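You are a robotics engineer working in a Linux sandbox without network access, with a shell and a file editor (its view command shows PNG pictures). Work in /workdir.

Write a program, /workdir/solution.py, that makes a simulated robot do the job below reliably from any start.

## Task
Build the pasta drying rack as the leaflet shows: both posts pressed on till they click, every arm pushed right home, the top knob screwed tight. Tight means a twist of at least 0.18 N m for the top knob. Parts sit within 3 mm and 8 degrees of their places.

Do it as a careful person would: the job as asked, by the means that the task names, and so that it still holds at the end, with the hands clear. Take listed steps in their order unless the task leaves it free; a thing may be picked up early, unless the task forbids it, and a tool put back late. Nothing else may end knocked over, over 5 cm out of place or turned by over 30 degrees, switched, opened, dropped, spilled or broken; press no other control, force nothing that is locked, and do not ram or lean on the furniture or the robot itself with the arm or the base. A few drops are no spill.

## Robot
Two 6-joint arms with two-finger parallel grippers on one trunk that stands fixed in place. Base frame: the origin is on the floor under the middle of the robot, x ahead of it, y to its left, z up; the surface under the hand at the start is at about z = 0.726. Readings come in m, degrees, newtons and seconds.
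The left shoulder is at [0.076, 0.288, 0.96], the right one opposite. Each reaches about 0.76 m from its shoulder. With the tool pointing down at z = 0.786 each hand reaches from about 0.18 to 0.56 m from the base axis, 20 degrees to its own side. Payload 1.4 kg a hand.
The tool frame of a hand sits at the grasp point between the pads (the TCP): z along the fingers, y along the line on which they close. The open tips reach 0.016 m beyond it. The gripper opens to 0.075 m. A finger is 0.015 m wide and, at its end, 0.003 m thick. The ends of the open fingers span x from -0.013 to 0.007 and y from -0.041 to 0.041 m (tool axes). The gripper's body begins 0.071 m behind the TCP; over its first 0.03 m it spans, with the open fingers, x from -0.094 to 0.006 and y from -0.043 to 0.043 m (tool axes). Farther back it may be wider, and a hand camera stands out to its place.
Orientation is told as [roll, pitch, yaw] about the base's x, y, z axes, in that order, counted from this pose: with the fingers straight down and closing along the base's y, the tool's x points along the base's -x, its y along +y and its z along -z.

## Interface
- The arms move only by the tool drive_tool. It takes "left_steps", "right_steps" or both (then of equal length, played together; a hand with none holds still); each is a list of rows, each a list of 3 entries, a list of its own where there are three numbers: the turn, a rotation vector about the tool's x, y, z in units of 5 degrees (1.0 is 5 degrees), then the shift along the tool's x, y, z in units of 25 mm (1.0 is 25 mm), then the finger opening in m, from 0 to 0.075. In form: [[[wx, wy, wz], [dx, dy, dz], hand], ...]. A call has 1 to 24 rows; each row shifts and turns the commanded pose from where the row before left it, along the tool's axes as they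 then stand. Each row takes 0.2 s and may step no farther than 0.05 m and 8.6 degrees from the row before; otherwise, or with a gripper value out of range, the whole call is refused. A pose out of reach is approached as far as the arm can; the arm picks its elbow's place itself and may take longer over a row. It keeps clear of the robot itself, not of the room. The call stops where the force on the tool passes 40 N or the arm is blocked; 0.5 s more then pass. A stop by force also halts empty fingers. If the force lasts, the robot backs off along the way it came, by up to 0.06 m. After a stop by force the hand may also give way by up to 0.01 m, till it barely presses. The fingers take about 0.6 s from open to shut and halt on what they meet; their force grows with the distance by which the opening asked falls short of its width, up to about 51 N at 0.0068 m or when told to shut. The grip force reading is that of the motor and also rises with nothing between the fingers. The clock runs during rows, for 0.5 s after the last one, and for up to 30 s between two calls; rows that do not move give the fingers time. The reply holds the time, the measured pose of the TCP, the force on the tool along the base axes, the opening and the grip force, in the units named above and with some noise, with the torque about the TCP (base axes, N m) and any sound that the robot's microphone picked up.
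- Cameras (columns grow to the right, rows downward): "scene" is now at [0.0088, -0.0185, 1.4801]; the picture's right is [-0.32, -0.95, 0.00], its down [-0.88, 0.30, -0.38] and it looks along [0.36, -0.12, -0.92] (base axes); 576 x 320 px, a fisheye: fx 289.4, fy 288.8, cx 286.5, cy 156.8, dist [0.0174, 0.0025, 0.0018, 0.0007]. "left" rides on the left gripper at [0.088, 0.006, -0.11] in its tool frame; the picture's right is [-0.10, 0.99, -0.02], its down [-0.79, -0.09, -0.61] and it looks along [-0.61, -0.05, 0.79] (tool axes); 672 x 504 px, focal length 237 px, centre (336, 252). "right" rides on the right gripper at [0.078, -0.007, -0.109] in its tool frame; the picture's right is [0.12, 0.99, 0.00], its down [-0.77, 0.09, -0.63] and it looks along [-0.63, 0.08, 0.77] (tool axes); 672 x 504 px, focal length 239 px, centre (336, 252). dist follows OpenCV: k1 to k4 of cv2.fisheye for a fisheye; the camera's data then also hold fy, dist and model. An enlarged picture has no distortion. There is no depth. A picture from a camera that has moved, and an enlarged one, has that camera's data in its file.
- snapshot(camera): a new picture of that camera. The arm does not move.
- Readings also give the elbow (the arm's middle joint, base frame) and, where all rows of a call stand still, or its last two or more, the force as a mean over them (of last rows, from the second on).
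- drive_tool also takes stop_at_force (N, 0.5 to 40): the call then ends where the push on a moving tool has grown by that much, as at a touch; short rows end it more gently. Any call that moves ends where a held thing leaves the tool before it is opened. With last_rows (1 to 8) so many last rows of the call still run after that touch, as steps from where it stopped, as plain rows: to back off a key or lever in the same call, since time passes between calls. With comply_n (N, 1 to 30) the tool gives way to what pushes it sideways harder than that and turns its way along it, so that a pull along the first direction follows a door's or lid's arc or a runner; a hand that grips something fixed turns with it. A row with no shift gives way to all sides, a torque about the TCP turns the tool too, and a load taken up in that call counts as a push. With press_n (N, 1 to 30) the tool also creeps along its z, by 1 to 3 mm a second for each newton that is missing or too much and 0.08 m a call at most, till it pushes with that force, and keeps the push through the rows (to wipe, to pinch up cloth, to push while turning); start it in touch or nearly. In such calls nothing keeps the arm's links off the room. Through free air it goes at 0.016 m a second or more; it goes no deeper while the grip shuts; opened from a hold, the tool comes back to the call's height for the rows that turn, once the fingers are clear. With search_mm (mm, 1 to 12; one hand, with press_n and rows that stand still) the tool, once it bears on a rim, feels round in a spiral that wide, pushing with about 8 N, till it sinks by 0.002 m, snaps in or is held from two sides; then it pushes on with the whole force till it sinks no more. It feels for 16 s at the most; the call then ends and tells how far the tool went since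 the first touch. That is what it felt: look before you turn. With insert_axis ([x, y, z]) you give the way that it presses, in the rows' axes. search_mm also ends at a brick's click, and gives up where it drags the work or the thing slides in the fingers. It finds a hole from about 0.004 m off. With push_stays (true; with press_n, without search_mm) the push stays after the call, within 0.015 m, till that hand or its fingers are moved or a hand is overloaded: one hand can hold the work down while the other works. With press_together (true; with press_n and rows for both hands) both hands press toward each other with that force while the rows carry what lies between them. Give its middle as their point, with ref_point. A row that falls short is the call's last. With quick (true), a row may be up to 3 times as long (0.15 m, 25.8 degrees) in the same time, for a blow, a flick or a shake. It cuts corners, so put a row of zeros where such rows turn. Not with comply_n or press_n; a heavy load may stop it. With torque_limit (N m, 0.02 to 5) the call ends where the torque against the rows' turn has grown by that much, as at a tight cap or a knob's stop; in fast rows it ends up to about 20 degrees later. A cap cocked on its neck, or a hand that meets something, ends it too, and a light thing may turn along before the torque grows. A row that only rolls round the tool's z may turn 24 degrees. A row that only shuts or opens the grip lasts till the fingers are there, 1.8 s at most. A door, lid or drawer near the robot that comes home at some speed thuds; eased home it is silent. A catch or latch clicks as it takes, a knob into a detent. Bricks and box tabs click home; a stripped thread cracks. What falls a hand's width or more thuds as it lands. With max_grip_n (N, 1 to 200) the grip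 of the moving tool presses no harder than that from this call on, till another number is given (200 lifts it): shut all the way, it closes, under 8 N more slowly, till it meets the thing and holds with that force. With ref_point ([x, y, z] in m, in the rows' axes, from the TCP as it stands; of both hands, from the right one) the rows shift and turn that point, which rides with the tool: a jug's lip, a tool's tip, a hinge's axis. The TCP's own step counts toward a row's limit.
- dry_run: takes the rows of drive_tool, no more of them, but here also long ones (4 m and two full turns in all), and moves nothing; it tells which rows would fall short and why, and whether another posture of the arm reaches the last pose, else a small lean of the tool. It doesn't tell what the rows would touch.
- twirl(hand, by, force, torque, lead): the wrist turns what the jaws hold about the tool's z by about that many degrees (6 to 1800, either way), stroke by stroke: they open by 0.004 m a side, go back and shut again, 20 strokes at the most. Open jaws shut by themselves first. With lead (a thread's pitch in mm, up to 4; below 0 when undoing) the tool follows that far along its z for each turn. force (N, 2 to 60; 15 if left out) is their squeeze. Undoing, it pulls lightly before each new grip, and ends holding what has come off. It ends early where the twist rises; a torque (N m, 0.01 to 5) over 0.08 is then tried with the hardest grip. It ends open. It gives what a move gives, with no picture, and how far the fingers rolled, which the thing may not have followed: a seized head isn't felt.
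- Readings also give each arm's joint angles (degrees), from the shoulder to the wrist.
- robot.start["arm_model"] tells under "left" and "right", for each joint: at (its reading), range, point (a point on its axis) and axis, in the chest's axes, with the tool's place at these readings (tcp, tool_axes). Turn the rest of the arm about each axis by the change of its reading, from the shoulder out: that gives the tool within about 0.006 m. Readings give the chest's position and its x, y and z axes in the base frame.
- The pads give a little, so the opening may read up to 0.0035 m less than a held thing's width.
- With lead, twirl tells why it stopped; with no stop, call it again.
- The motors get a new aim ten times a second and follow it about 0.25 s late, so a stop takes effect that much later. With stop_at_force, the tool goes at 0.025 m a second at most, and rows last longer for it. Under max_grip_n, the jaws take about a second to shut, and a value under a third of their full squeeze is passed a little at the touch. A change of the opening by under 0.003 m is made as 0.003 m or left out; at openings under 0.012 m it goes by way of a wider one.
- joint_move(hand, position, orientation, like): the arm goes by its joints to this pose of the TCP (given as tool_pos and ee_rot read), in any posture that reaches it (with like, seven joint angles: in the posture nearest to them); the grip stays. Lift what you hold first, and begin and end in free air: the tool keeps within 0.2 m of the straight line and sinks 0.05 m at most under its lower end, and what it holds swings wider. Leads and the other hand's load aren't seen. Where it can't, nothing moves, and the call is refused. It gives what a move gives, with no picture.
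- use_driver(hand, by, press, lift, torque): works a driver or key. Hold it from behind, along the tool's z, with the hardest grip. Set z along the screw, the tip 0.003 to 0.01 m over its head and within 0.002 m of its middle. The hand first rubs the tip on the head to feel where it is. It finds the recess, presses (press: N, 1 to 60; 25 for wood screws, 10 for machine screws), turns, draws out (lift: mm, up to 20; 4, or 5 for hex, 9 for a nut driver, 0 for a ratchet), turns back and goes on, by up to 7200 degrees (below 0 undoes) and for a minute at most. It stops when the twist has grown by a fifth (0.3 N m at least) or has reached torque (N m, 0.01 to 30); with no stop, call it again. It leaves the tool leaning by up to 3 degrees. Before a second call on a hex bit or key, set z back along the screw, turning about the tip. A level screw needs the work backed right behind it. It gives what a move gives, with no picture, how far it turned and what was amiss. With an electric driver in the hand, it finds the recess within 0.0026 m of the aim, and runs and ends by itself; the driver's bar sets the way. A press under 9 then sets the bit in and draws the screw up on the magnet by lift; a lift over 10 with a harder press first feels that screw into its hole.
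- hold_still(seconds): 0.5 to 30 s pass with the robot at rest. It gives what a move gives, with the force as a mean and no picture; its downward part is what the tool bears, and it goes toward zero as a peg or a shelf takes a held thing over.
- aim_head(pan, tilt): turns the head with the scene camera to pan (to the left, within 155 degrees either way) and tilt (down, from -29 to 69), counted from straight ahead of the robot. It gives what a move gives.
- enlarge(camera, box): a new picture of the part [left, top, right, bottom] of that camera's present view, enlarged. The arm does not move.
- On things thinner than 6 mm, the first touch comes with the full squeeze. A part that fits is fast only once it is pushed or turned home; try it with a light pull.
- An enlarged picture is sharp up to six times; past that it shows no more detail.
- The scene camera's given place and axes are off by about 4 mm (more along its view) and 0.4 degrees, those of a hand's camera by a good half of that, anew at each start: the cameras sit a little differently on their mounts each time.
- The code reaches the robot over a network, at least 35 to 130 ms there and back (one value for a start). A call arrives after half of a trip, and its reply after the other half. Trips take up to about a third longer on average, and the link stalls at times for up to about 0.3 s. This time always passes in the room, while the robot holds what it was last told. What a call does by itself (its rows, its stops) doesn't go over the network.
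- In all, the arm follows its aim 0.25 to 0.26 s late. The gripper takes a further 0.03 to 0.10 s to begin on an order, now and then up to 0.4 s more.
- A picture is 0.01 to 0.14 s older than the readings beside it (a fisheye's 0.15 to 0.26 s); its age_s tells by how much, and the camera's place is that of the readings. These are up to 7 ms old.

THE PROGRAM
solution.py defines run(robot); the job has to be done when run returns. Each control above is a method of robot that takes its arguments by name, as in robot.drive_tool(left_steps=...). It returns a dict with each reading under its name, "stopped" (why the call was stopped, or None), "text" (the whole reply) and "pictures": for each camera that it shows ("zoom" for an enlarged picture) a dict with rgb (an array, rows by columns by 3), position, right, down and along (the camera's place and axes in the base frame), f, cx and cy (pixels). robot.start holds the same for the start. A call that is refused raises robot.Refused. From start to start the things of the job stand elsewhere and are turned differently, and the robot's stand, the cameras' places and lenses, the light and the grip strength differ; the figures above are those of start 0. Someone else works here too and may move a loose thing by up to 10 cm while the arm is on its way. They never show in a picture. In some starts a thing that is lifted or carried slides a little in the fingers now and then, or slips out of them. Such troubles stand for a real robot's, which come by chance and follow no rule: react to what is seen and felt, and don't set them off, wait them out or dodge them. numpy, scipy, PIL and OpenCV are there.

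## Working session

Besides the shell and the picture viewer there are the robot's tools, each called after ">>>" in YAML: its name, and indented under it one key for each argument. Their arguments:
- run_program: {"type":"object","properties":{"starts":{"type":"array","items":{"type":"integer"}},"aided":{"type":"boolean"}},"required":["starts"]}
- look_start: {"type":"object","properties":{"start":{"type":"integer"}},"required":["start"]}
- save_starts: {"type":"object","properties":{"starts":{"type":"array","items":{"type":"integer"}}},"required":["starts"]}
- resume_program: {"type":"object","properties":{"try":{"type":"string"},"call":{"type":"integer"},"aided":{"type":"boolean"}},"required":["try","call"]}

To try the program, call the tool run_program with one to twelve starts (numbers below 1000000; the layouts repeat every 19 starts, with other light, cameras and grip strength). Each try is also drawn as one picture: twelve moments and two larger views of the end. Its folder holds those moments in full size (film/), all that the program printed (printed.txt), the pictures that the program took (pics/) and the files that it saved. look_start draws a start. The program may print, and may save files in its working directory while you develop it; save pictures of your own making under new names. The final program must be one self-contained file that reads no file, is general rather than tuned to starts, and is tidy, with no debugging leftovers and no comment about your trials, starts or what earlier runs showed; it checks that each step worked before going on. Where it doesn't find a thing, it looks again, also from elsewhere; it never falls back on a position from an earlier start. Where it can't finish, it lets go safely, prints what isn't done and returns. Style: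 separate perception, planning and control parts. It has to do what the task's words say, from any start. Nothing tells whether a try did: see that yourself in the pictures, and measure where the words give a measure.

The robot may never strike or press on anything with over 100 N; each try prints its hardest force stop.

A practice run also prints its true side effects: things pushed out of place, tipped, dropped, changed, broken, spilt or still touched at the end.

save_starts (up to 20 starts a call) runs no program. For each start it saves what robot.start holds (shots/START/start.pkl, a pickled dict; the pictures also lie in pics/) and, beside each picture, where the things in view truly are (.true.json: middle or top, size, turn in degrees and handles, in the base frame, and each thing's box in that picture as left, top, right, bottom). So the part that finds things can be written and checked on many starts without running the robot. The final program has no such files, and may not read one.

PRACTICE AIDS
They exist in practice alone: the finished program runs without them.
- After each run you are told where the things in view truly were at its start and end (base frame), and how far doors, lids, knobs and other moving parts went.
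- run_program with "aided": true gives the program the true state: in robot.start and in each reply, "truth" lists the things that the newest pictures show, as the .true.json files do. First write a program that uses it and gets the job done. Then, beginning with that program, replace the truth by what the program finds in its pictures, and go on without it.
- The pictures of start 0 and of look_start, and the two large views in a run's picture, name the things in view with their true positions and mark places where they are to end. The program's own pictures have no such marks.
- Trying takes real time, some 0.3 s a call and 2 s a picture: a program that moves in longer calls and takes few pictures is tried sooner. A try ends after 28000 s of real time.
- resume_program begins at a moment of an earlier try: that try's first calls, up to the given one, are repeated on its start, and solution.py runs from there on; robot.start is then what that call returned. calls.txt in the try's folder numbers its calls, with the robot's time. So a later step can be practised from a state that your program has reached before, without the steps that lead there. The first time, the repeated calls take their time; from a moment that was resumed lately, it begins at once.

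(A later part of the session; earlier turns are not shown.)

>>> run_program:
  starts: [228,229,230,232,233,235,236,237,241,243,244,246]

```text
start 228: the program ran to its end; ended at 2158 s after 1274 calls; force stops 0; side effects: none; picture: runs/053_start228/film.png
truly, at the start (base frame, m): rack foot middle [0.36, -0.001, 0.751], turned -114.0 degrees; six-sided hub middle [0.606, -0.023, 0.743], turned -156.0 degrees; drying arm middle [0.446, 0.141, 0.749], turned 167.0 degrees; drying arm middle [0.455, 0.178, 0.749], turned 167.0 degrees; drying arm middle [0.464, 0.216, 0.749], turned 167.0 degrees; drying arm middle [0.473, 0.254, 0.749], turned 167.0 degrees; drying arm middle [0.482, 0.292, 0.749], turned 167.0 degrees; drying arm middle [0.491, 0.329, 0.749], turned 167.0 degrees; six-sided hub middle [0.503, -0.329, 0.747], turned -67.0 degrees; drying arm middle [0.377, -0.147, 0.749], turned 167.0 degrees; drying arm middle [0.368, -0.185, 0.749], turned 167.0 degrees; drying arm middle [0.359, -0.222, 0.749], turned 167.0 degrees; drying arm middle [0.35, -0.26, 0.749], turned 167.0 degrees; drying arm middle [0.341, -0.298, 0.749], turned 167.0 degrees; drying arm middle [0.332, -0.336, 0.749], turned 167.0 degrees; long post middle [0.524, -0.03, 0.748], turned 167.0 degrees
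truly, at the end (base frame, m): rack foot middle [0.341, 0.004, 0.751], turned 98.0 degrees; six-sided hub middle [0.341, 0.004, 0.904], turned 158.0 degrees; drying arm middle [0.416, -0.026, 0.91], turned -22.0 degrees; drying arm middle [0.405, 0.053, 0.909], turned 38.0 degrees; drying arm middle [0.33, 0.084, 0.91], turned 98.0 degrees; drying arm middle [0.294, 0.069, 0.97], turned 126.0 degrees; drying arm middle [0.374, 0.078, 0.971], turned 65.0 degrees; drying arm middle [0.421, 0.012, 0.971], turned 5.0 degrees; six-sided hub middle [0.341, 0.004, 0.965], turned 6.0 degrees; drying arm middle [0.267, 0.035, 0.909], turned 157.0 degrees; drying arm middle [0.277, -0.045, 0.91], turned -143.0 degrees; drying arm middle [0.351, -0.076, 0.91], turned -83.0 degrees; drying arm middle [0.388, -0.061, 0.97], turned -55.0 degrees; drying arm middle [0.307, -0.069, 0.971], turned -115.0 degrees; drying arm middle [0.261, -0.002, 0.971], turned -176.0 degrees; long post middle [0.341, 0.004, 0.84], turned 158.0 degrees
#70 Trouble: the long post and its seat aren't both seen
#123 Trouble: the fingers missed the long post
#1274 undone:

start 229: the program ran to its end; ended at 1864 s after 1197 calls; force stops 0; side effects: none; picture: runs/053_start229/film.png
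truly, at the start (base frame, m): rack foot middle [0.348, -0.105, 0.759], turned 73.0 degrees; six-sided hub middle [0.53, -0.269, 0.751], turned -111.0 degrees; drying arm middle [0.398, -0.022, 0.757], turned 163.0 degrees; drying arm middle [0.409, 0.016, 0.757], turned 163.0 degrees; drying arm middle [0.421, 0.053, 0.757], turned 163.0 degrees; drying arm middle [0.432, 0.091, 0.757], turned -16.0 degrees; drying arm middle [0.443, 0.129, 0.757], turned 163.0 degrees; drying arm middle [0.454, 0.166, 0.757], turned 163.0 degrees; six-sided hub middle [0.42, -0.497, 0.755], turned -42.0 degrees; drying arm middle [0.313, -0.308, 0.757], turned 163.0 degrees; drying arm middle [0.302, -0.346, 0.757], turned 163.0 degrees; drying arm middle [0.296, -0.37, 0.757], turned 163.0 degrees; drying arm middle [0.279, -0.421, 0.757], turned 163.0 degrees; drying arm middle [0.268, -0.459, 0.757], turned -16.0 degrees; drying arm middle [0.257, -0.496, 0.757], turned 163.0 degrees; long post middle [0.468, -0.198, 0.756], turned -16.0 degrees
truly, at the end (base frame, m): rack foot middle [0.318, -0.134, 0.759], turned -119.0 degrees; six-sided hub middle [0.318, -0.134, 0.914], turned 6.0 degrees; drying arm middle [0.237, -0.141, 0.919], turned -175.0 degrees; drying arm middle [0.283, -0.208, 0.92], turned -115.0 degrees; drying arm middle [0.365, -0.2, 0.919], turned -55.0 degrees; drying arm middle [0.323, -0.215, 0.981], turned 94.0 degrees; drying arm middle [0.391, -0.17, 0.981], turned -27.0 degrees; drying arm middle [0.386, -0.089, 0.981], turned 33.0 degrees; six-sided hub middle [0.318, -0.134, 0.976], turned -87.0 degrees; drying arm middle [0.399, -0.126, 0.92], turned -175.0 degrees; drying arm middle [0.352, -0.06, 0.919], turned -115.0 degrees; drying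 arm middle [0.27, -0.068, 0.92], turned -54.0 degrees; drying arm middle [0.312, -0.052, 0.981], turned -85.0 degrees; drying arm middle [0.246, -0.096, 0.982], turned 152.0 degrees; drying arm middle [0.25, -0.178, 0.982], turned -147.0 degrees; long post middle [0.318, -0.134, 0.85], turned -115.0 degrees
#1197 undone:

start 230: the program ran to its end; ended at 2135 s after 1329 calls; force stops 0; side effects: none; picture: runs/053_start230/film.png
truly, at the start (base frame, m): rack foot middle [0.304, 0.129, 0.752], turned -24.0 degrees; six-sided hub middle [0.389, 0.441, 0.748], turned -113.0 degrees; drying arm middle [0.287, 0.302, 0.75], turned -161.0 degrees; drying arm middle [0.274, 0.339, 0.75], turned -161.0 degrees; drying arm middle [0.262, 0.377, 0.75], turned -161.0 degrees; drying arm middle [0.249, 0.414, 0.75], turned -161.0 degrees; drying arm middle [0.236, 0.451, 0.75], turned -161.0 degrees; drying arm middle [0.223, 0.488, 0.75], turned -161.0 degrees; six-sided hub middle [0.552, -0.066, 0.748], turned 59.0 degrees; drying arm middle [0.385, 0.02, 0.75], turned -161.0 degrees; drying arm middle [0.397, -0.017, 0.75], turned -161.0 degrees; drying arm middle [0.41, -0.055, 0.75], turned -161.0 degrees; drying arm middle [0.423, -0.092, 0.75], turned -161.0 degrees; drying arm middle [0.447, -0.125, 0.75], turned 19.0 degrees; drying arm middle [0.449, -0.166, 0.75], turned -161.0 degrees; long post middle [0.446, 0.199, 0.749], turned 19.0 degrees
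truly, at the end (base frame, m): rack foot middle [0.321, 0.147, 0.752], turned 135.0 degrees; six-sided hub middle [0.321, 0.147, 0.907], turned 17.0 degrees; drying arm middle [0.38, 0.091, 0.912], turned 136.0 degrees; drying arm middle [0.301, 0.068, 0.913], turned 76.0 degrees; drying arm middle [0.242, 0.125, 0.912], turned 16.0 degrees; drying arm middle [0.263, 0.089, 0.974], turned 44.0 degrees; drying arm middle [0.242, 0.169, 0.974], turned -16.0 degrees; drying arm middle [0.299, 0.225, 0.974], turned -75.0 degrees; six-sided hub middle [0.32, 0.147, 0.969], turned 167.0 degrees; drying arm middle [0.261, 0.202, 0.912], turned 137.0 degrees; drying arm middle [0.34, 0.226, 0.912], turned 76.0 degrees; drying arm middle [0.399, 0.169, 0.913], turned 16.0 degrees; drying arm middle [0.377, 0.205, 0.974], turned 45.0 degrees; drying arm middle [0.399, 0.127, 0.974], turned 166.0 degrees; drying arm middle [0.343, 0.069, 0.974], turned -74.0 degrees; long post middle [0.321, 0.147, 0.843], turned 137.0 degrees
#93 Trouble: the long post and its seat aren't both seen
#135 Trouble: the left hand can't reach along its line
#648 Trouble: the arm and its seat aren't both seen
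#1329 undone:

start 232: the program ran to its end; ended at 2631 s after 1709 calls; force stops 0; side effects: none; picture: runs/053_start232/film.png
truly, at the start (base frame, m): rack foot middle [0.251, -0.113, 0.756], turned 86.0 degrees; six-sided hub middle [0.502, 0.149, 0.752], turned 141.0 degrees; drying arm middle [0.329, 0.032, 0.754], turned 170.0 degrees; drying arm middle [0.347, 0.069, 0.754], turned 170.0 degrees; drying arm middle [0.339, 0.095, 0.754], turned 170.0 degrees; drying arm middle [0.35, 0.149, 0.754], turned 170.0 degrees; drying arm middle [0.358, 0.187, 0.754], turned 170.0 degrees; drying arm middle [0.365, 0.226, 0.754], turned 170.0 degrees; six-sided hub middle [0.404, -0.468, 0.752], turned -119.0 degrees; drying arm middle [0.274, -0.264, 0.754], turned 170.0 degrees; drying arm middle [0.267, -0.303, 0.754], turned 170.0 degrees; drying arm middle [0.26, -0.342, 0.754], turned -11.0 degrees; drying arm middle [0.253, -0.381, 0.754], turned 170.0 degrees; drying arm middle [0.245, -0.42, 0.754], turned 170.0 degrees; drying arm middle [0.238, -0.458, 0.754], turned 170.0 degrees; long post middle [0.418, -0.137, 0.753], turned 169.0 degrees
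truly, at the end (base frame, m): rack foot middle [0.298, -0.119, 0.756], turned 152.0 degrees; six-sided hub middle [0.298, -0.119, 0.912], turned -150.0 degrees; drying arm middle [0.227, -0.078, 0.917], turned 150.0 degrees; drying arm middle [0.298, -0.037, 0.917], turned 90.0 degrees; drying arm middle [0.369, -0.078, 0.917], turned 30.0 degrees; drying arm middle [0.341, -0.049, 0.98], turned 58.0 degrees; drying arm middle [0.38, -0.121, 0.979], turned 178.0 degrees; drying arm middle [0.338, -0.19, 0.98], turned -61.0 degrees; six-sided hub middle [0.298, -0.119, 0.974], turned -61.0 degrees; drying arm middle [0.369, -0.16, 0.918], turned 150.0 degrees; drying arm middle [0.298, -0.201, 0.917], turned 90.0 degrees; drying arm middle [0.227, -0.159, 0.918], turned -151.0 degrees; drying arm middle [0.254, -0.188, 0.979], turned 58.0 degrees; drying arm middle [0.216, -0.117, 0.98], turned -2.0 degrees; drying arm middle [0.259, -0.046, 0.98], turned -62.0 degrees; long post middle [0.298, -0.119, 0.847], turned 148.0 degrees
#514 Trouble: the arm and its seat aren't both seen
#845 Trouble: the arm and its seat aren't both seen
#884 Trouble: the arm and its seat aren't both seen
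#931 Trouble: stopped in row 8 (left hand): the arm was blocked; the commanded pose is now the measured one
#949 Trouble: stopped in row 11 (left hand): the arm was blocked; the commanded pose is now the measured one
#1017 Trouble: the arm and its seat aren't both seen
#1193 Trouble: the arm and its seat aren't both seen
#1253 Trouble: no arm could be taken where it lay
#1709 undone:

start 233: the program ran to its end; ended at 1938 s after 1175 calls; force stops 0; side effects: none; picture: runs/053_start233/film.png
truly, at the start (base frame, m): rack foot middle [0.35, 0.126, 0.741], turned -168.0 degrees; six-sided hub middle [0.471, 0.466, 0.737], turned 71.0 degrees; drying arm middle [0.361, 0.275, 0.739], turned -166.0 degrees; drying arm middle [0.351, 0.314, 0.739], turned -166.0 degrees; drying arm middle [0.342, 0.352, 0.739], turned -166.0 degrees; drying arm middle [0.332, 0.39, 0.739], turned -166.0 degrees; drying arm middle [0.323, 0.428, 0.739], turned -166.0 degrees; drying arm middle [0.313, 0.467, 0.739], turned -166.0 degrees; six-sided hub middle [0.687, 0.073, 0.728], turned -170.0 degrees; drying arm middle [0.434, -0.016, 0.739], turned -166.0 degrees; drying arm middle [0.443, -0.054, 0.739], turned -166.0 degrees; drying arm middle [0.453, -0.093, 0.739], turned -166.0 degrees; drying arm middle [0.462, -0.131, 0.739], turned -166.0 degrees; drying arm middle [0.472, -0.169, 0.739], turned -166.0 degrees; drying arm middle [0.481, -0.208, 0.739], turned -166.0 degrees; long post middle [0.511, 0.158, 0.738], turned -166.0 degrees
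truly, at the end (base frame, m): rack foot middle [0.366, 0.118, 0.741], turned 5.0 degrees; six-sided hub middle [0.366, 0.118, 0.959], turned 37.0 degrees; drying arm middle [0.284, 0.11, 0.901], turned -175.0 degrees; drying arm middle [0.317, 0.184, 0.902], turned 127.0 degrees; drying arm middle [0.398, 0.194, 0.902], turned 66.0 degrees; drying arm middle [0.357, 0.2, 0.965], turned 96.0 degrees; drying arm middle [0.433, 0.165, 0.964], turned 34.0 degrees; drying arm middle [0.441, 0.087, 0.965], turned -23.0 degrees; six-sided hub middle [0.366, 0.118, 0.897], turned -51.0 degrees; drying arm middle [0.447, 0.128, 0.902], turned 6.0 degrees; drying arm middle [0.416, 0.054, 0.902], turned -53.0 degrees; drying arm middle [0.334, 0.043, 0.902], turned -113.0 degrees; drying arm middle [0.374, 0.037, 0.964], turned -85.0 degrees; drying arm middle [0.3, 0.07, 0.964], turned -144.0 degrees; drying arm middle [0.291, 0.151, 0.965], turned 156.0 degrees; long post middle [0.366, 0.118, 0.832], turned 5.0 degrees
#56 Trouble: the foot isn't where it was
#1175 undone:

start 235: the program ran to its end; ended at 1950 s after 1260 calls; force stops 0; side effects: none; picture: runs/053_start235/film.png
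truly, at the start (base frame, m): rack foot middle [0.291, -0.078, 0.747], turned 176.0 degrees; six-sided hub middle [0.49, 0.233, 0.743], turned 96.0 degrees; drying arm middle [0.308, 0.109, 0.745], turned -1.0 degrees; drying arm middle [0.309, 0.151, 0.745], turned 179.0 degrees; drying arm middle [0.309, 0.192, 0.745], turned 179.0 degrees; drying arm middle [0.31, 0.233, 0.745], turned 179.0 degrees; drying arm middle [0.31, 0.275, 0.745], turned 179.0 degrees; drying arm middle [0.311, 0.316, 0.745], turned 179.0 degrees; six-sided hub middle [0.464, -0.331, 0.743], turned 114.0 degrees; drying arm middle [0.304, -0.207, 0.745], turned -1.0 degrees; drying arm middle [0.304, -0.248, 0.745], turned 179.0 degrees; drying arm middle [0.303, -0.289, 0.745], turned 179.0 degrees; drying arm middle [0.303, -0.331, 0.745], turned 179.0 degrees; drying arm middle [0.302, -0.372, 0.745], turned 179.0 degrees; drying arm middle [0.302, -0.414, 0.745], turned 179.0 degrees; long post middle [0.429, -0.05, 0.744], turned -180.0 degrees
truly, at the end (base frame, m): rack foot middle [0.311, -0.047, 0.747], turned 159.0 degrees; six-sided hub middle [0.311, -0.047, 0.911], turned 163.0 degrees; drying arm middle [0.229, -0.022, 0.916], turned 162.0 degrees; drying arm middle [0.292, 0.036, 0.917], turned -77.0 degrees; drying arm middle [0.375, 0.01, 0.917], turned -138.0 degrees; drying arm middle [0.337, 0.035, 0.981], turned -108.0 degrees; drying arm middle [0.395, -0.029, 0.982], turned -168.0 degrees; drying arm middle [0.369, -0.11, 0.982], turned 133.0 degrees; six-sided hub middle [0.311, -0.047, 0.976], turned 133.0 degrees; drying arm middle [0.393, -0.073, 0.916], turned -18.0 degrees; drying arm middle [0.33, -0.131, 0.917], turned 103.0 degrees; drying arm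 middle [0.247, -0.105, 0.917], turned 42.0 degrees; drying arm middle [0.285, -0.129, 0.982], turned 72.0 degrees; drying arm middle [0.227, -0.066, 0.983], turned 13.0 degrees; drying arm middle [0.252, 0.016, 0.981], turned -47.0 degrees; long post middle [0.311, -0.047, 0.843], turned 161.0 degrees
#1260 undone:

start 236: the program ran to its end; ended at 1866 s after 1198 calls; force stops 0; side effects: none; picture: runs/053_start236/film.png
truly, at the start (base frame, m): rack foot middle [0.337, 0.07, 0.743], turned -85.0 degrees; six-sided hub middle [0.497, 0.373, 0.73], turned -113.0 degrees; drying arm middle [0.312, 0.225, 0.741], turned -172.0 degrees; drying arm middle [0.306, 0.264, 0.741], turned -172.0 degrees; drying arm middle [0.301, 0.303, 0.741], turned -172.0 degrees; drying arm middle [0.296, 0.341, 0.741], turned 8.0 degrees; drying arm middle [0.29, 0.38, 0.741], turned -172.0 degrees; drying arm middle [0.285, 0.419, 0.741], turned -172.0 degrees; six-sided hub middle [0.558, -0.131, 0.735], turned -15.0 degrees; drying arm middle [0.353, -0.07, 0.741], turned -172.0 degrees; drying arm middle [0.358, -0.109, 0.741], turned -172.0 degrees; drying arm middle [0.364, -0.147, 0.741], turned -172.0 degrees; drying arm middle [0.369, -0.186, 0.741], turned -172.0 degrees; drying arm middle [0.379, -0.224, 0.741], turned -172.0 degrees; drying arm middle [0.38, -0.264, 0.741], turned -172.0 degrees; long post middle [0.447, 0.094, 0.74], turned -171.0 degrees
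truly, at the end (base frame, m): rack foot middle [0.337, 0.065, 0.743], turned 26.0 degrees; six-sided hub middle [0.337, 0.065, 0.959], turned 53.0 degrees; drying arm middle [0.265, 0.028, 0.903], turned 27.0 degrees; drying arm middle [0.334, -0.017, 0.903], turned 87.0 degrees; drying arm middle [0.405, 0.02, 0.903], turned 147.0 degrees; drying arm middle [0.369, -0.01, 0.964], turned -67.0 degrees; drying arm middle [0.418, 0.055, 0.965], turned 173.0 degrees; drying arm middle [0.386, 0.129, 0.965], turned -128.0 degrees; six-sided hub middle [0.337, 0.064, 0.897], turned 147.0 degrees; drying arm middle [0.409, 0.102, 0.903], turned 27.0 degrees; drying arm middle [0.342, 0.146, 0.902], turned 87.0 degrees; drying arm middle [0.27, 0.11, 0.903], turned 145.0 degrees; drying arm middle [0.307, 0.14, 0.965], turned 112.0 degrees; drying arm middle [0.257, 0.076, 0.965], turned 171.0 degrees; drying arm middle [0.286, 0.001, 0.964], turned -129.0 degrees; long post middle [0.337, 0.065, 0.833], turned 26.0 degrees
#1198 undone:

start 237: the program ran to its end; ended at 2088 s after 1224 calls; force stops 0; side effects: none; picture: runs/053_start237/film.png
truly, at the start (base frame, m): rack foot middle [0.379, 0.124, 0.753], turned -2.0 degrees; six-sided hub middle [0.476, 0.52, 0.749], turned -78.0 degrees; drying arm middle [0.411, 0.289, 0.75], turned -164.0 degrees; drying arm middle [0.4, 0.328, 0.75], turned -164.0 degrees; drying arm middle [0.388, 0.367, 0.75], turned -164.0 degrees; drying arm middle [0.377, 0.407, 0.75], turned -164.0 degrees; drying arm middle [0.365, 0.446, 0.75], turned -164.0 degrees; drying arm middle [0.354, 0.486, 0.75], turned -164.0 degrees; six-sided hub middle [0.686, -0.208, 0.749], turned -15.0 degrees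; drying arm middle [0.498, -0.012, 0.75], turned -164.0 degrees; drying arm middle [0.509, -0.051, 0.75], turned -164.0 degrees; drying arm middle [0.521, -0.09, 0.75], turned -164.0 degrees; drying arm middle [0.532, -0.13, 0.75], turned -164.0 degrees; drying arm middle [0.544, -0.169, 0.75], turned -164.0 degrees; drying arm middle [0.555, -0.209, 0.75], turned -164.0 degrees; long post middle [0.572, 0.172, 0.749], turned 50.0 degrees
truly, at the end (base frame, m): rack foot middle [0.404, 0.104, 0.753], turned -75.0 degrees; six-sided hub middle [0.404, 0.104, 0.979], turned -164.0 degrees; drying arm middle [0.348, 0.04, 0.921], turned -132.0 degrees; drying arm middle [0.321, 0.123, 0.92], turned 167.0 degrees; drying arm middle [0.379, 0.185, 0.92], turned 107.0 degrees; drying arm middle [0.343, 0.168, 0.983], turned 133.0 degrees; drying arm middle [0.424, 0.187, 0.984], turned 76.0 degrees; drying arm middle [0.487, 0.125, 0.984], turned 14.0 degrees; six-sided hub middle [0.404, 0.104, 0.915], turned 170.0 degrees; drying arm middle [0.46, 0.168, 0.92], turned 48.0 degrees; drying arm middle [0.488, 0.087, 0.921], turned -12.0 degrees; drying arm middle [0.431, 0.023, 0.92], turned -72.0 degrees; drying arm middle [0.464, 0.044, 0.985], turned -46.0 degrees; drying arm middle [0.384, 0.022, 0.984], turned -104.0 degrees; drying arm middle [0.322, 0.082, 0.985], turned -165.0 degrees; long post middle [0.404, 0.104, 0.847], turned 47.0 degrees
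#148 Trouble: stopped in row 6 (right hand): the held thing left the tool; the commanded pose is now the measured one
#1224 undone:

start 241: the program ran to its end; ended at 1913 s after 1207 calls; force stops 0; side effects: none; picture: runs/053_start241/film.png
truly, at the start (base frame, m): rack foot middle [0.434, 0.064, 0.744], turned 35.0 degrees; six-sided hub middle [0.642, 0.145, 0.737], turned -83.0 degrees; drying arm middle [0.451, 0.224, 0.742], turned 0.0 degrees; drying arm middle [0.451, 0.264, 0.742], turned -180.0 degrees; drying arm middle [0.457, 0.287, 0.742], turned -180.0 degrees; drying arm middle [0.45, 0.344, 0.742], turned -180.0 degrees; drying arm middle [0.45, 0.385, 0.742], turned -180.0 degrees; drying arm middle [0.45, 0.425, 0.742], turned -180.0 degrees; six-sided hub middle [0.647, -0.07, 0.736], turned -100.0 degrees; drying arm middle [0.451, -0.083, 0.742], turned -180.0 degrees; drying arm middle [0.451, -0.123, 0.742], turned -180.0 degrees; drying arm middle [0.451, -0.163, 0.742], turned -180.0 degrees; drying arm middle [0.451, -0.204, 0.742], turned -180.0 degrees; drying arm middle [0.451, -0.244, 0.742], turned -180.0 degrees; drying arm middle [0.451, -0.284, 0.742], turned -180.0 degrees; long post middle [0.571, 0.071, 0.741], turned -180.0 degrees
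truly, at the end (base frame, m): rack foot middle [0.383, 0.066, 0.744], turned 171.0 degrees; six-sided hub middle [0.383, 0.065, 0.903], turned 54.0 degrees; drying arm middle [0.334, -0.002, 0.908], turned 54.0 degrees; drying arm middle [0.3, 0.074, 0.909], turned 174.0 degrees; drying arm middle [0.35, 0.142, 0.908], turned 114.0 degrees; drying arm middle [0.316, 0.115, 0.972], turned 143.0 degrees; drying arm middle [0.392, 0.149, 0.972], turned 84.0 degrees; drying arm middle [0.46, 0.099, 0.971], turned 24.0 degrees; six-sided hub middle [0.383, 0.066, 0.966], turned -37.0 degrees; drying arm middle [0.433, 0.133, 0.908], turned 53.0 degrees; drying arm middle [0.466, 0.056, 0.909], turned -7.0 degrees; drying arm middle [0.417, -0.011, 0.909], turned -67.0 degrees; drying arm middle [0.45, 0.015, 0.971], turned -38.0 degrees; drying arm middle [0.374, -0.017, 0.971], turned -97.0 degrees; drying arm middle [0.306, 0.033, 0.972], turned -158.0 degrees; long post middle [0.383, 0.066, 0.837], turned 52.0 degrees
#1207 undone:

start 243: the program ran to its end; ended at 1929 s after 1233 calls; force stops 0; side effects: none; picture: runs/053_start243/film.png
truly, at the start (base frame, m): rack foot middle [0.244, 0.078, 0.748], turned 105.0 degrees; six-sided hub middle [0.449, 0.412, 0.744], turned 90.0 degrees; drying arm middle [0.313, 0.211, 0.745], turned -168.0 degrees; drying arm middle [0.305, 0.251, 0.745], turned -168.0 degrees; drying arm middle [0.296, 0.292, 0.745], turned -168.0 degrees; drying arm middle [0.288, 0.333, 0.745], turned -168.0 degrees; drying arm middle [0.28, 0.373, 0.745], turned -168.0 degrees; drying arm middle [0.271, 0.414, 0.745], turned -168.0 degrees; six-sided hub middle [0.544, -0.215, 0.744], turned -53.0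 degrees; drying arm middle [0.377, -0.098, 0.745], turned -168.0 degrees; drying arm middle [0.385, -0.139, 0.745], turned -168.0 degrees; drying arm middle [0.393, -0.179, 0.745], turned -168.0 degrees; drying arm middle [0.402, -0.22, 0.745], turned -168.0 degrees; drying arm middle [0.41, -0.26, 0.745], turned -168.0 degrees; drying arm middle [0.419, -0.301, 0.745], turned -168.0 degrees; long post middle [0.465, 0.095, 0.744], turned 79.0 degrees
truly, at the end (base frame, m): rack foot middle [0.3, 0.031, 0.748], turned -10.0 degrees; six-sided hub middle [0.3, 0.031, 0.977], turned 21.0 degrees; drying arm middle [0.247, -0.037, 0.917], turned 51.0 degrees; drying arm middle [0.215, 0.043, 0.917], turned -9.0 degrees; drying arm middle [0.269, 0.111, 0.917], turned -69.0 degrees; drying arm middle [0.234, 0.086, 0.982], turned -40.0 degrees; drying arm middle [0.315, 0.115, 0.981], turned -100.0 degrees; drying arm middle [0.381, 0.06, 0.981], turned -160.0 degrees; six-sided hub middle [0.3, 0.031, 0.911], turned 112.0 degrees; drying arm middle [0.353, 0.098, 0.917], turned 52.0 degrees; drying arm middle [0.385, 0.019, 0.917], turned -8.0 degrees; drying arm middle [0.332, -0.049, 0.917], turned -69.0 degrees; drying arm middle [0.366, -0.024, 0.982], turned -40.0 degrees; drying arm middle [0.286, -0.054, 0.982], turned -100.0 degrees; drying arm middle [0.219, 0.001, 0.983], turned -160.0 degrees; long post middle [0.3, 0.031, 0.843], turned 50.0 degrees
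#1233 undone:

start 244: the program ran to its end; ended at 2098 s after 1358 calls; force stops 0; side effects: none; picture: runs/053_start244/film.png
truly, at the start (base frame, m): rack foot middle [0.251, 0.049, 0.753], turned 20.0 degrees; six-sided hub middle [0.5, 0.339, 0.744], turned 176.0 degrees; drying arm middle [0.293, 0.197, 0.75], turned -170.0 degrees; drying arm middle [0.298, 0.248, 0.75], turned -179.0 degrees; drying arm middle [0.297, 0.289, 0.75], turned -179.0 degrees; drying arm middle [0.296, 0.33, 0.75], turned -179.0 degrees; drying arm middle [0.296, 0.371, 0.75], turned -179.0 degrees; drying arm middle [0.295, 0.413, 0.75], turned 1.0 degrees; six-sided hub middle [0.466, -0.195, 0.749], turned 63.0 degrees; drying arm middle [0.304, -0.108, 0.75], turned -179.0 degrees; drying arm middle [0.305, -0.149, 0.75], turned -179.0 degrees; drying arm middle [0.305, -0.19, 0.75], turned -179.0 degrees; drying arm middle [0.306, -0.232, 0.75], turned -179.0 degrees; drying arm middle [0.307, -0.273, 0.75], turned -179.0 degrees; drying arm middle [0.308, -0.314, 0.75], turned -179.0 degrees; long post middle [0.424, 0.051, 0.749], turned -179.0 degrees
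truly, at the end (base frame, m): rack foot middle [0.294, 0.039, 0.753], turned 33.0 degrees; six-sided hub middle [0.294, 0.038, 0.981], turned -64.0 degrees; drying arm middle [0.219, 0.08, 0.921], turned -29.0 degrees; drying arm middle [0.221, -0.007, 0.921], turned 31.0 degrees; drying arm middle [0.297, -0.047, 0.921], turned 92.0 degrees; drying arm middle [0.246, -0.032, 0.986], turned 56.0 degrees; drying arm middle [0.331, -0.039, 0.986], turned 116.0 degrees; drying arm middle [0.379, 0.033, 0.986], turned -4.0 degrees; six-sided hub middle [0.294, 0.038, 0.916], turned -148.0 degrees; drying arm middle [0.369, -0.002, 0.922], turned 151.0 degrees; drying arm middle [0.369, 0.081, 0.921], turned -151.0 degrees; drying arm middle [0.292, 0.124, 0.922], turned -89.0 degrees; drying arm middle [0.342, 0.11, 0.986], turned -124.0 degrees; drying arm middle [0.257, 0.116, 0.986], turned -65.0 degrees; drying arm middle [0.209, 0.045, 0.986], turned -4.0 degrees; long post middle [0.294, 0.039, 0.848], turned -30.0 degrees
#541 Trouble: the short post isn't where it was
#565 Trouble: stopped in row 6 (left hand): the held thing left the tool; the commanded pose is now the measured one
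#1358 undone:

start 246: the program ran to its end; ended at 2373 s after 1519 calls; force stops 0; side effects: none; picture: runs/053_start246/film.png
truly, at the start (base frame, m): rack foot middle [0.337, -0.034, 0.754], turned 89.0 degrees; six-sided hub middle [0.511, 0.241, 0.75], turned 101.0 degrees; drying arm middle [0.372, 0.103, 0.752], turned -171.0 degrees; drying arm middle [0.366, 0.143, 0.752], turned -171.0 degrees; drying arm middle [0.36, 0.184, 0.752], turned -171.0 degrees; drying arm middle [0.353, 0.225, 0.752], turned -171.0 degrees; drying arm middle [0.347, 0.265, 0.752], turned -171.0 degrees; drying arm middle [0.34, 0.306, 0.752], turned -171.0 degrees; six-sided hub middle [0.609, -0.294, 0.75], turned -68.0 degrees; drying arm middle [0.421, -0.207, 0.752], turned -171.0 degrees; drying arm middle [0.428, -0.247, 0.752], turned 10.0 degrees; drying arm middle [0.434, -0.288, 0.752], turned -171.0 degrees; drying arm middle [0.441, -0.329, 0.752], turned -171.0 degrees; drying arm middle [0.447, -0.369, 0.752], turned -171.0 degrees; drying arm middle [0.454, -0.41, 0.752], turned -171.0 degrees; long post middle [0.518, -0.033, 0.751], turned 8.0 degrees
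truly, at the end (base frame, m): rack foot middle [0.33, -0.088, 0.754], turned -20.0 degrees; six-sided hub middle [0.33, -0.088, 0.917], turned 159.0 degrees; drying arm middle [0.251, -0.057, 0.922], turned 159.0 degrees; drying arm middle [0.263, -0.14, 0.922], turned -143.0 degrees; drying arm middle [0.342, -0.172, 0.923], turned -82.0 degrees; drying arm middle [0.294, -0.165, 0.988], turned -115.0 degrees; drying arm middle [0.378, -0.158, 0.988], turned -56.0 degrees; drying arm middle [0.415, -0.077, 0.986], turned 8.0 degrees; six-sided hub middle [0.33, -0.088, 0.982], turned -174.0 degrees; drying arm middle [0.411, -0.115, 0.922], turned -18.0 degrees; drying arm middle [0.396, -0.034, 0.922], turned -141.0 degrees; drying arm middle [0.318, -0.003, 0.922], turned 98.0 degrees; drying arm middle [0.362, -0.008, 0.986], turned 69.0 degrees; drying arm middle [0.277, -0.021, 0.986], turned 129.0 degrees; drying arm middle [0.245, -0.096, 0.987], turned -175.0 degrees; long post middle [0.33, -0.088, 0.849], turned -23.0 degrees
#286 Trouble: the arm and its seat aren't both seen
#1133 Trouble: the rack isn't as it was
#1519 undone:
```

```bash
cd /workdir && for r in runs/053_start*; do echo "== $r"; dev/lg $(basename $r) | grep -E "tighten|snap|deepened" | cut -c1-170; done; cat runs/053_start228/printed.txt | tail -5; ls runs/053_start228 | head -30
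```

```text
== runs/053_start228
#181 drive_tool {'heard': 'snap'}
#634 drive_tool {'heard': 'snap'}
#969 deepened 7.6
#1264 tighten 16 0.1 [0.26 0.36 0.39 0.39 0.43 0.43 0.46]
== runs/053_start229
#122 drive_tool {'heard': 'snap'}
#508 drive_tool {'heard': 'snap'}
#1187 tighten 16 0.09 [0.18 0.28 0.25 0.33 0.43 0.37 0.35]
== runs/053_start230
#199 drive_tool {'heard': 'snap'}
#552 drive_tool {'heard': 'snap'}
#744 deepened 10.4
#1319 tighten 16 0.1 [0.13 0.2 0.28 0.35 0.34 0.31 0.39]
== runs/053_start232
#140 drive_tool {'heard': 'snap'}
#304 deepened 11.3
#426 deepened 10.7
#639 drive_tool {'heard': 'snap'}
#1392 deepened 11.3
#1699 tighten 16 0.12 [0.07 0.27 0.36 0.34 0.38 0.46 0.46]
== runs/053_start233
#137 drive_tool {'heard': 'snap'}
#543 drive_tool {'heard': 'snap'}
#1165 tighten 16 0.1 [0.2 0.31 0.36 0.41 0.38 0.43 0.4 ]
== runs/053_start235
#108 drive_tool {'heard': 'snap'}
#241 deepened 10.5
#558 drive_tool {'heard': 'snap'}
#711 deepened 10.7
#1250 tighten 16 0.1 [0.24 0.32 0.37 0.43 0.45 0.45 0.46]
== runs/053_start236
#94 drive_tool {'heard': 'snap'}
#370 deepened 8.1
#578 drive_tool {'heard': 'snap'}
#1188 tighten 16 0.11499999999999999 [0.3 0.24 0.38 0.38 0.42 0.43 0.48]
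== runs/053_start237
#132 drive_tool {'heard': 'snap'}
#568 drive_tool {'heard': 'snap'}
#1214 tighten 16 0.1 [0.36 0.36 0.42 0.45 0.44 0.46 0.49]
== runs/053_start241
#118 drive_tool {'heard': 'snap'}
#510 drive_tool {'heard': 'snap'}
#1197 tighten 16 0.12 [0.29 0.27 0.36 0.45 0.46 0.45 0.46]
== runs/053_start243
#145 drive_tool {'heard': 'snap'}
#533 drive_tool {'heard': 'snap'}
#1223 tighten 16 0.1 [0.38 0.46 0.51 0.47 0.53 0.5 0.5 ]
== runs/053_start244
#118 drive_tool {'heard': 'snap'}
#281 deepened 7.7
#642 drive_tool {'heard': 'snap'}
#785 deepened 10.7
#918 deepened 9.2
#1348 tighten 16 0.10500000000000001 [0.3 0.24 0.38 0.43 0.44 0.45 0.48]
== runs/053_start246
#173 drive_tool {'heard': 'snap'}
#668 drive_tool {'heard': 'snap'}
#1230 deepened 8.4
#1509 tighten 16 0.11499999999999999 [0.29 0.2 0.12 0.23 0.36 0.23 0.28]
#70 Trouble: the long post and its seat aren't both seen
#123 Trouble: the fingers missed the long post
#1274 undone: 
calls.txt
ck_cal.pkl
ck_end.pkl
ck_hub11.pkl
ck_hub3.pkl
ck_knob18.pkl
ck_long2.pkl
ck_pair13.pkl
ck_pair15.pkl
ck_pair17.pkl
ck_pair5.pkl
ck_pair7.pkl
ck_pair9.pkl
ck_shor10.pkl
ck_trouble123.pkl
ck_trouble70.pkl
dev.txt
f0054_000_0.jpg
f0066_001_0.jpg
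f0066_001_1.jpg
f0070_002_0.jpg
f0070_002_1.jpg
f0100_003_0.jpg
f0115_004_0.jpg
f0118_005_0.jpg
f0143_006_0.jpg
f0155_007_0.jpg
f0155_007_1.jpg
f0161_008_0.jpg
f0161_008_1.jpg
```

View /workdir/runs/053_start232/film.png

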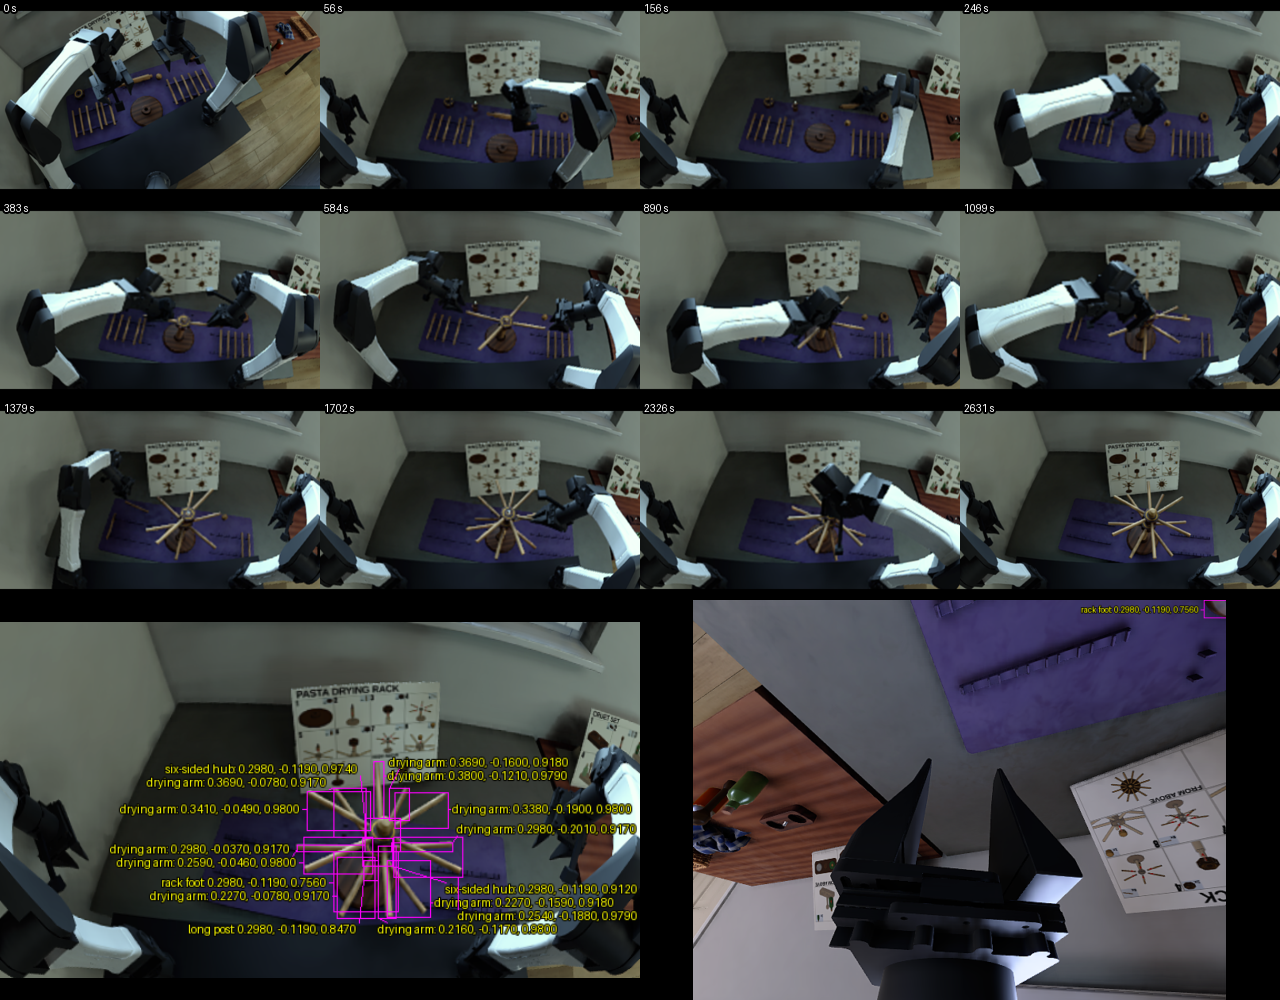

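```bash
cd /workdir && dev/lg 053_start232 | awk -F'[# ]' '$2>=800 && $2<=1030' | cut -c1-220
```

```text
#802 rack 0.88(1029)/0.86(919) [300.8 -115.2 754.7] lon1.1 arm-0.1 arm0.7 arm0.3 arm0.3 arm0.5 arm0.5 arm0.0 arm0.3 hub0.2 hub0.5 sho0.2
#807 take hub (([-0.3, 1. , -0.3, 0.1, -0.1, 0. ]), 0.052)
#813 rack 0.79(923)/0.80(58) [298.8 -112.1 754.7] lon1.1 arm-0.1 arm0.7 arm0.3 arm0.3 arm0.5 arm0.5 arm-0.3 arm0.0 hub0.0 hub0.4 sho0.3
#815 face 1.760503730227846 [1.605 -0.907 -0. ]
#815 hold arm left 2.4 95.7 tilt 245 29 [0.357 0.181 0.754]
#817 hold arm right 4.3 62.2 tilt 120 29 [0.231 -0.425 0.754]
#820 locate arm 0.98(102) 0.98(264) 0.98 [-1.9 0.7 0.8 0.3 -0.5 0.2]
#821 locate arm 0.99(127) 0.90(214) 0.99 [-2.9 0.1 -1.6 -0.1 -1. -0.2]
#825 take arm (([0.6, -0.1, -0. , 0.4, -0.3, -0.1]), 0.0097) (([1. , -0. , 0.6, -0.2, -0.1, 0.2]), 0.0101)
#827 in hand arm 0.91 [0.3 0.2 0.6 -0.2 0.5 0.3]
#829 in hand arm 0.93 [-1. 0.2 0.6 0.7 -4.2 -0.1]
#832 in hand arm 0.96 [-0.1 -0. 0.1 0. 0. -0. ]
#835 in hand arm 0.93 [-0.6 0.1 -0.4 0. 0.5 0. ]
#837 look 0.83(146)/0.87(1172) 1.00(33)/0.64(37) [0. 0.2 40.3 0.3 -1.1 0.1] doubt 0.29 [298.3 -112.6 754.7]
#841 look 0.88(128)/0.87(1099) 1.00(33)/0.47(29) [0.1 1.7 17.4 -0.3 -0.3 -0.3] doubt 0.25 [297.8 -112.9 754.7]
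#843 in hand arm 0.91 [0.1 0.1 -0.3 0.1 0.2 -0. ]
#845 look 0.87(128)/0.88(1103) 1.00(33)/0.48(28) [0.2 1.7 17.3 -0.2 -0.1 -0.3] doubt 0.25 [297.8 -112.8 754.7]
#845 Trouble: the arm and its seat aren't both seen
#845 checkpoint trouble845 t=2431 cpu=139
#851 find turn [0.39 0.39 0.39 0.39 0.43 0.52 0.61 0.85 0.76 0.51 0.45 0.43 0.41 0.4 0.38]
#865 find turn [0.37 0.37 0.38 0.36 0.41 0.49 0.58 0.86 0.62 0.47 0.42 0.4 0.39 0.39 0.37]
#865 recovered {}
#865 face 1.2071715155116924 [1.838 -2.544 -0. ]
#869 in hand arm 0.88 [0. -0.1 0.6 -0. -0.3 0. ]
#872 in hand arm 0.92 [-0.6 -0.1 0.2 -0.1 0.6 -0. ]
#874 look 0.82(156)/0.87(1168) 1.00(33)/0.66(39) [0.1 0.3 41.8 -0.7 -0.9 -0.1] doubt 0.29 [297.8 -112.9 754.8]
#880 look 0.87(124)/0.88(1106) 1.00(33)/0.47(30) [-0.1 1.4 16.7 0.4 0.1 -0.7] doubt 0.28 [297.8 -112.8 754.8]
#882 in hand arm 0.94 [0.2 0.1 -0.5 0. 0.2 -0. ]
#884 look 0.87(127)/0.88(1097) 1.00(33)/0.48(30) [-0.1 1.3 16.6 0.5 0.4 -0.7] doubt 0.26 [298. -112.6 754.8]
#884 Trouble: the arm and its seat aren't both seen
#884 checkpoint trouble884 t=2547 cpu=160
#890 find turn [0.39 0.38 0.39 0.4 0.43 0.51 0.61 0.84 0.67 0.51 0.44 0.43 0.42 0.4 0.38]
#897 in hand arm 0.94 [-3.9 -0.2 0.7 -0.1 2.3 0. ]
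#905 drive_tool {'stopped': 'stopped in row 22 (left hand): the arm was blocked; the commanded pose is now the measured one', 'the left forearm leant on something, up to 35 N': '', 'stopped 
#906 drive_tool {'the left forearm leant on something, up to 5 N': ''}
#909 in hand arm 0.92 [-0.3 -0.1 0.7 -0.1 0.5 0. ]
#930 find turn [0.37 0.38 0.38 0.37 0.4 0.48 0.58 0.86 0.61 0.47 0.42 0.41 0.4 0.38 0.37]
#930 gone arm 0.57 77
#930 recovered {}
#930 face 1.4240830964646463 [1.865 -2.493 -0. ]
#930 hold arm left 3.0 99.4 tilt 240 29 [0.475 0.098 0.749]
#931 drive_tool {'stopped': 'stopped in row 8 (left hand): the arm was blocked; the commanded pose is now the measured one', 'the left forearm leant on something, up to 55 N': '', 'stopped i
#931 Trouble: stopped in row 8 (left hand): the arm was blocked; the commanded pose is now the measured one
#931 checkpoint trouble931 t=2713 cpu=188
#937 find turn [0.37 0.38 0.38 0.37 0.4 0.49 0.59 0.86 0.6 0.48 0.42 0.41 0.4 0.39 0.38]
#948 find turn [0.37 0.37 0.38 0.36 0.4 0.48 0.58 0.86 0.61 0.48 0.42 0.41 0.4 0.38 0.37]
#948 recovered {}
#948 face 1.4231730763550063 [1.879 -2.502 -0. ]
#948 hold arm left 3.7 87.2 tilt 235 29 [0.475 0.098 0.749]
#949 drive_tool {'stopped': 'stopped in row 11 (left hand): the arm was blocked; the commanded pose is now the measured one', 'the left forearm leant on something, up to 59 N': '', 'stopped 
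#949 Trouble: stopped in row 11 (left hand): the arm was blocked; the commanded pose is now the measured one
#949 checkpoint trouble949 t=2763 cpu=208
#955 find turn [0.37 0.38 0.37 0.37 0.4 0.48 0.58 0.86 0.61 0.47 0.42 0.41 0.4 0.38 0.37]
#966 find turn [0.37 0.38 0.37 0.37 0.4 0.49 0.58 0.86 0.61 0.48 0.42 0.4 0.4 0.38 0.37]
#966 recovered {}
#966 face 1.4224536866136337 [1.907 -2.512 -0. ]
#966 hold arm left 4.0 112.4 tilt 235 29 [0.475 0.098 0.749]
#968 hold arm right 5.9 87.3 tilt 120 29 [0.233 -0.425 0.754]
#971 locate arm 0.88(111) 0.87(162) 0.50 [-1.5 1.8 -2.4 -0.5 -0.4 -0.3]
#972 locate arm 0.99(111)/0.98(75) 0.97(159)/0.92(279) 0.99 [0.4 2.3 -1.1 -0.5 -0.5 -0. ]
#973 locate arm 0.99(128) 0.91(243) 0.99 [-2.5 -0.2 -1.8 -0.5 -0.7 -0.3]
#976 take arm (([0.6, 0.1, -1. , 0.4, 0.7, 0.1]), 0.0097) (([0.1, -1.4, -0.2, 0.2, -0.1, -0. ]), 0.0097)
#978 in hand arm 0.94 [-0. -0.7 1.3 -0.6 0.3 0.3]
#979 in hand arm 0.96 [-2.6 -1.9 0.6 -0.6 2.7 -0.8]
#982 in hand arm 0.95 [0. 0.1 0.1 0.1 -0. -0. ]
#985 in hand arm 0.94 [-1.4 -0. 0.3 -0.1 0.7 0.1]
#987 look 0.91(165)/0.87(1206) 1.00(39)/0.68(70) [-1.7 2.1 39.3 0.6 0.3 0.1] doubt 0.25 [298.2 -112.5 754.9]
#991 look 0.87(140)/0.88(1127) 1.00(38)/0.57(59) [0.2 -0.2 17.9 -0. -0.3 -0. ] doubt 0.24 [297.8 -112.7 754.9]
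#992 creep [-0.3 -1.7 16.3 -0. 0.2 -0.2]
#993 creep [-0.2 -0.3 14.6 0. -0.1 -0.2]
#994 creep [2. -0.6 13. 0.1 0.1 0.1]
#995 lean 0.0 True [0.2 -2.1 11.2 -0.1 -0.1 -0.2] [-1.95 2.91 -3.61]
#996 lean 0.75 True [0.1 -0.6 9. -0. -0.1 -0.1] [1.5 1.35 0.12]
#997 lean 0 True [0.5 -0.7 9.2 -0. -0.1 -0.2] [4.43 -2.33 2.33]
#999 look 0.86(138)/0.88(1103) 1.00(27)/0.59(41) [0.7 0.3 9.4 -1.9 -0.2 -0.1] doubt 0.67 [297.8 -112.6 754.9]
#1001 look 0.95(604)/0.86(1223) 0.97(45)/0.52(54) [0.1 -1. 42.3 -2.2 0.3 0.5] doubt 0.67 [297.8 -112.7 754.9]
#1008 look 0.95(854)/0.87(1178) 0.96(48)/0.50(48) [1.5 -0.7 18.1 0.1 -0.9 -0.4] doubt 0.60 [297.6 -112.7 754.9]
#1013 look 0.95(885)/0.87(1175) 0.97(48)/0.48(49) [0.5 -0.8 16.1 -0.3 -1. 0. ] doubt 0.62 [297.9 -112.7 754.9]
#1015 in hand arm 0.97 [-1.3 -0.1 0.6 -0.1 1. 0. ]
#1017 look 0.81(875)/0.87(1174) 0.97(48)/0.49(42) [0.5 -0.8 16.2 -0.4 0.1 -0.6] doubt 0.75 [297.8 -112.7 754.9]
#1017 Trouble: the arm and its seat aren't both seen
#1017 checkpoint trouble1017 t=2925 cpu=235
#1023 find turn [0.4 0.4 0.39 0.39 0.42 0.51 0.62 0.85 0.64 0.52 0.46 0.43 0.41 0.39 0.39]
```

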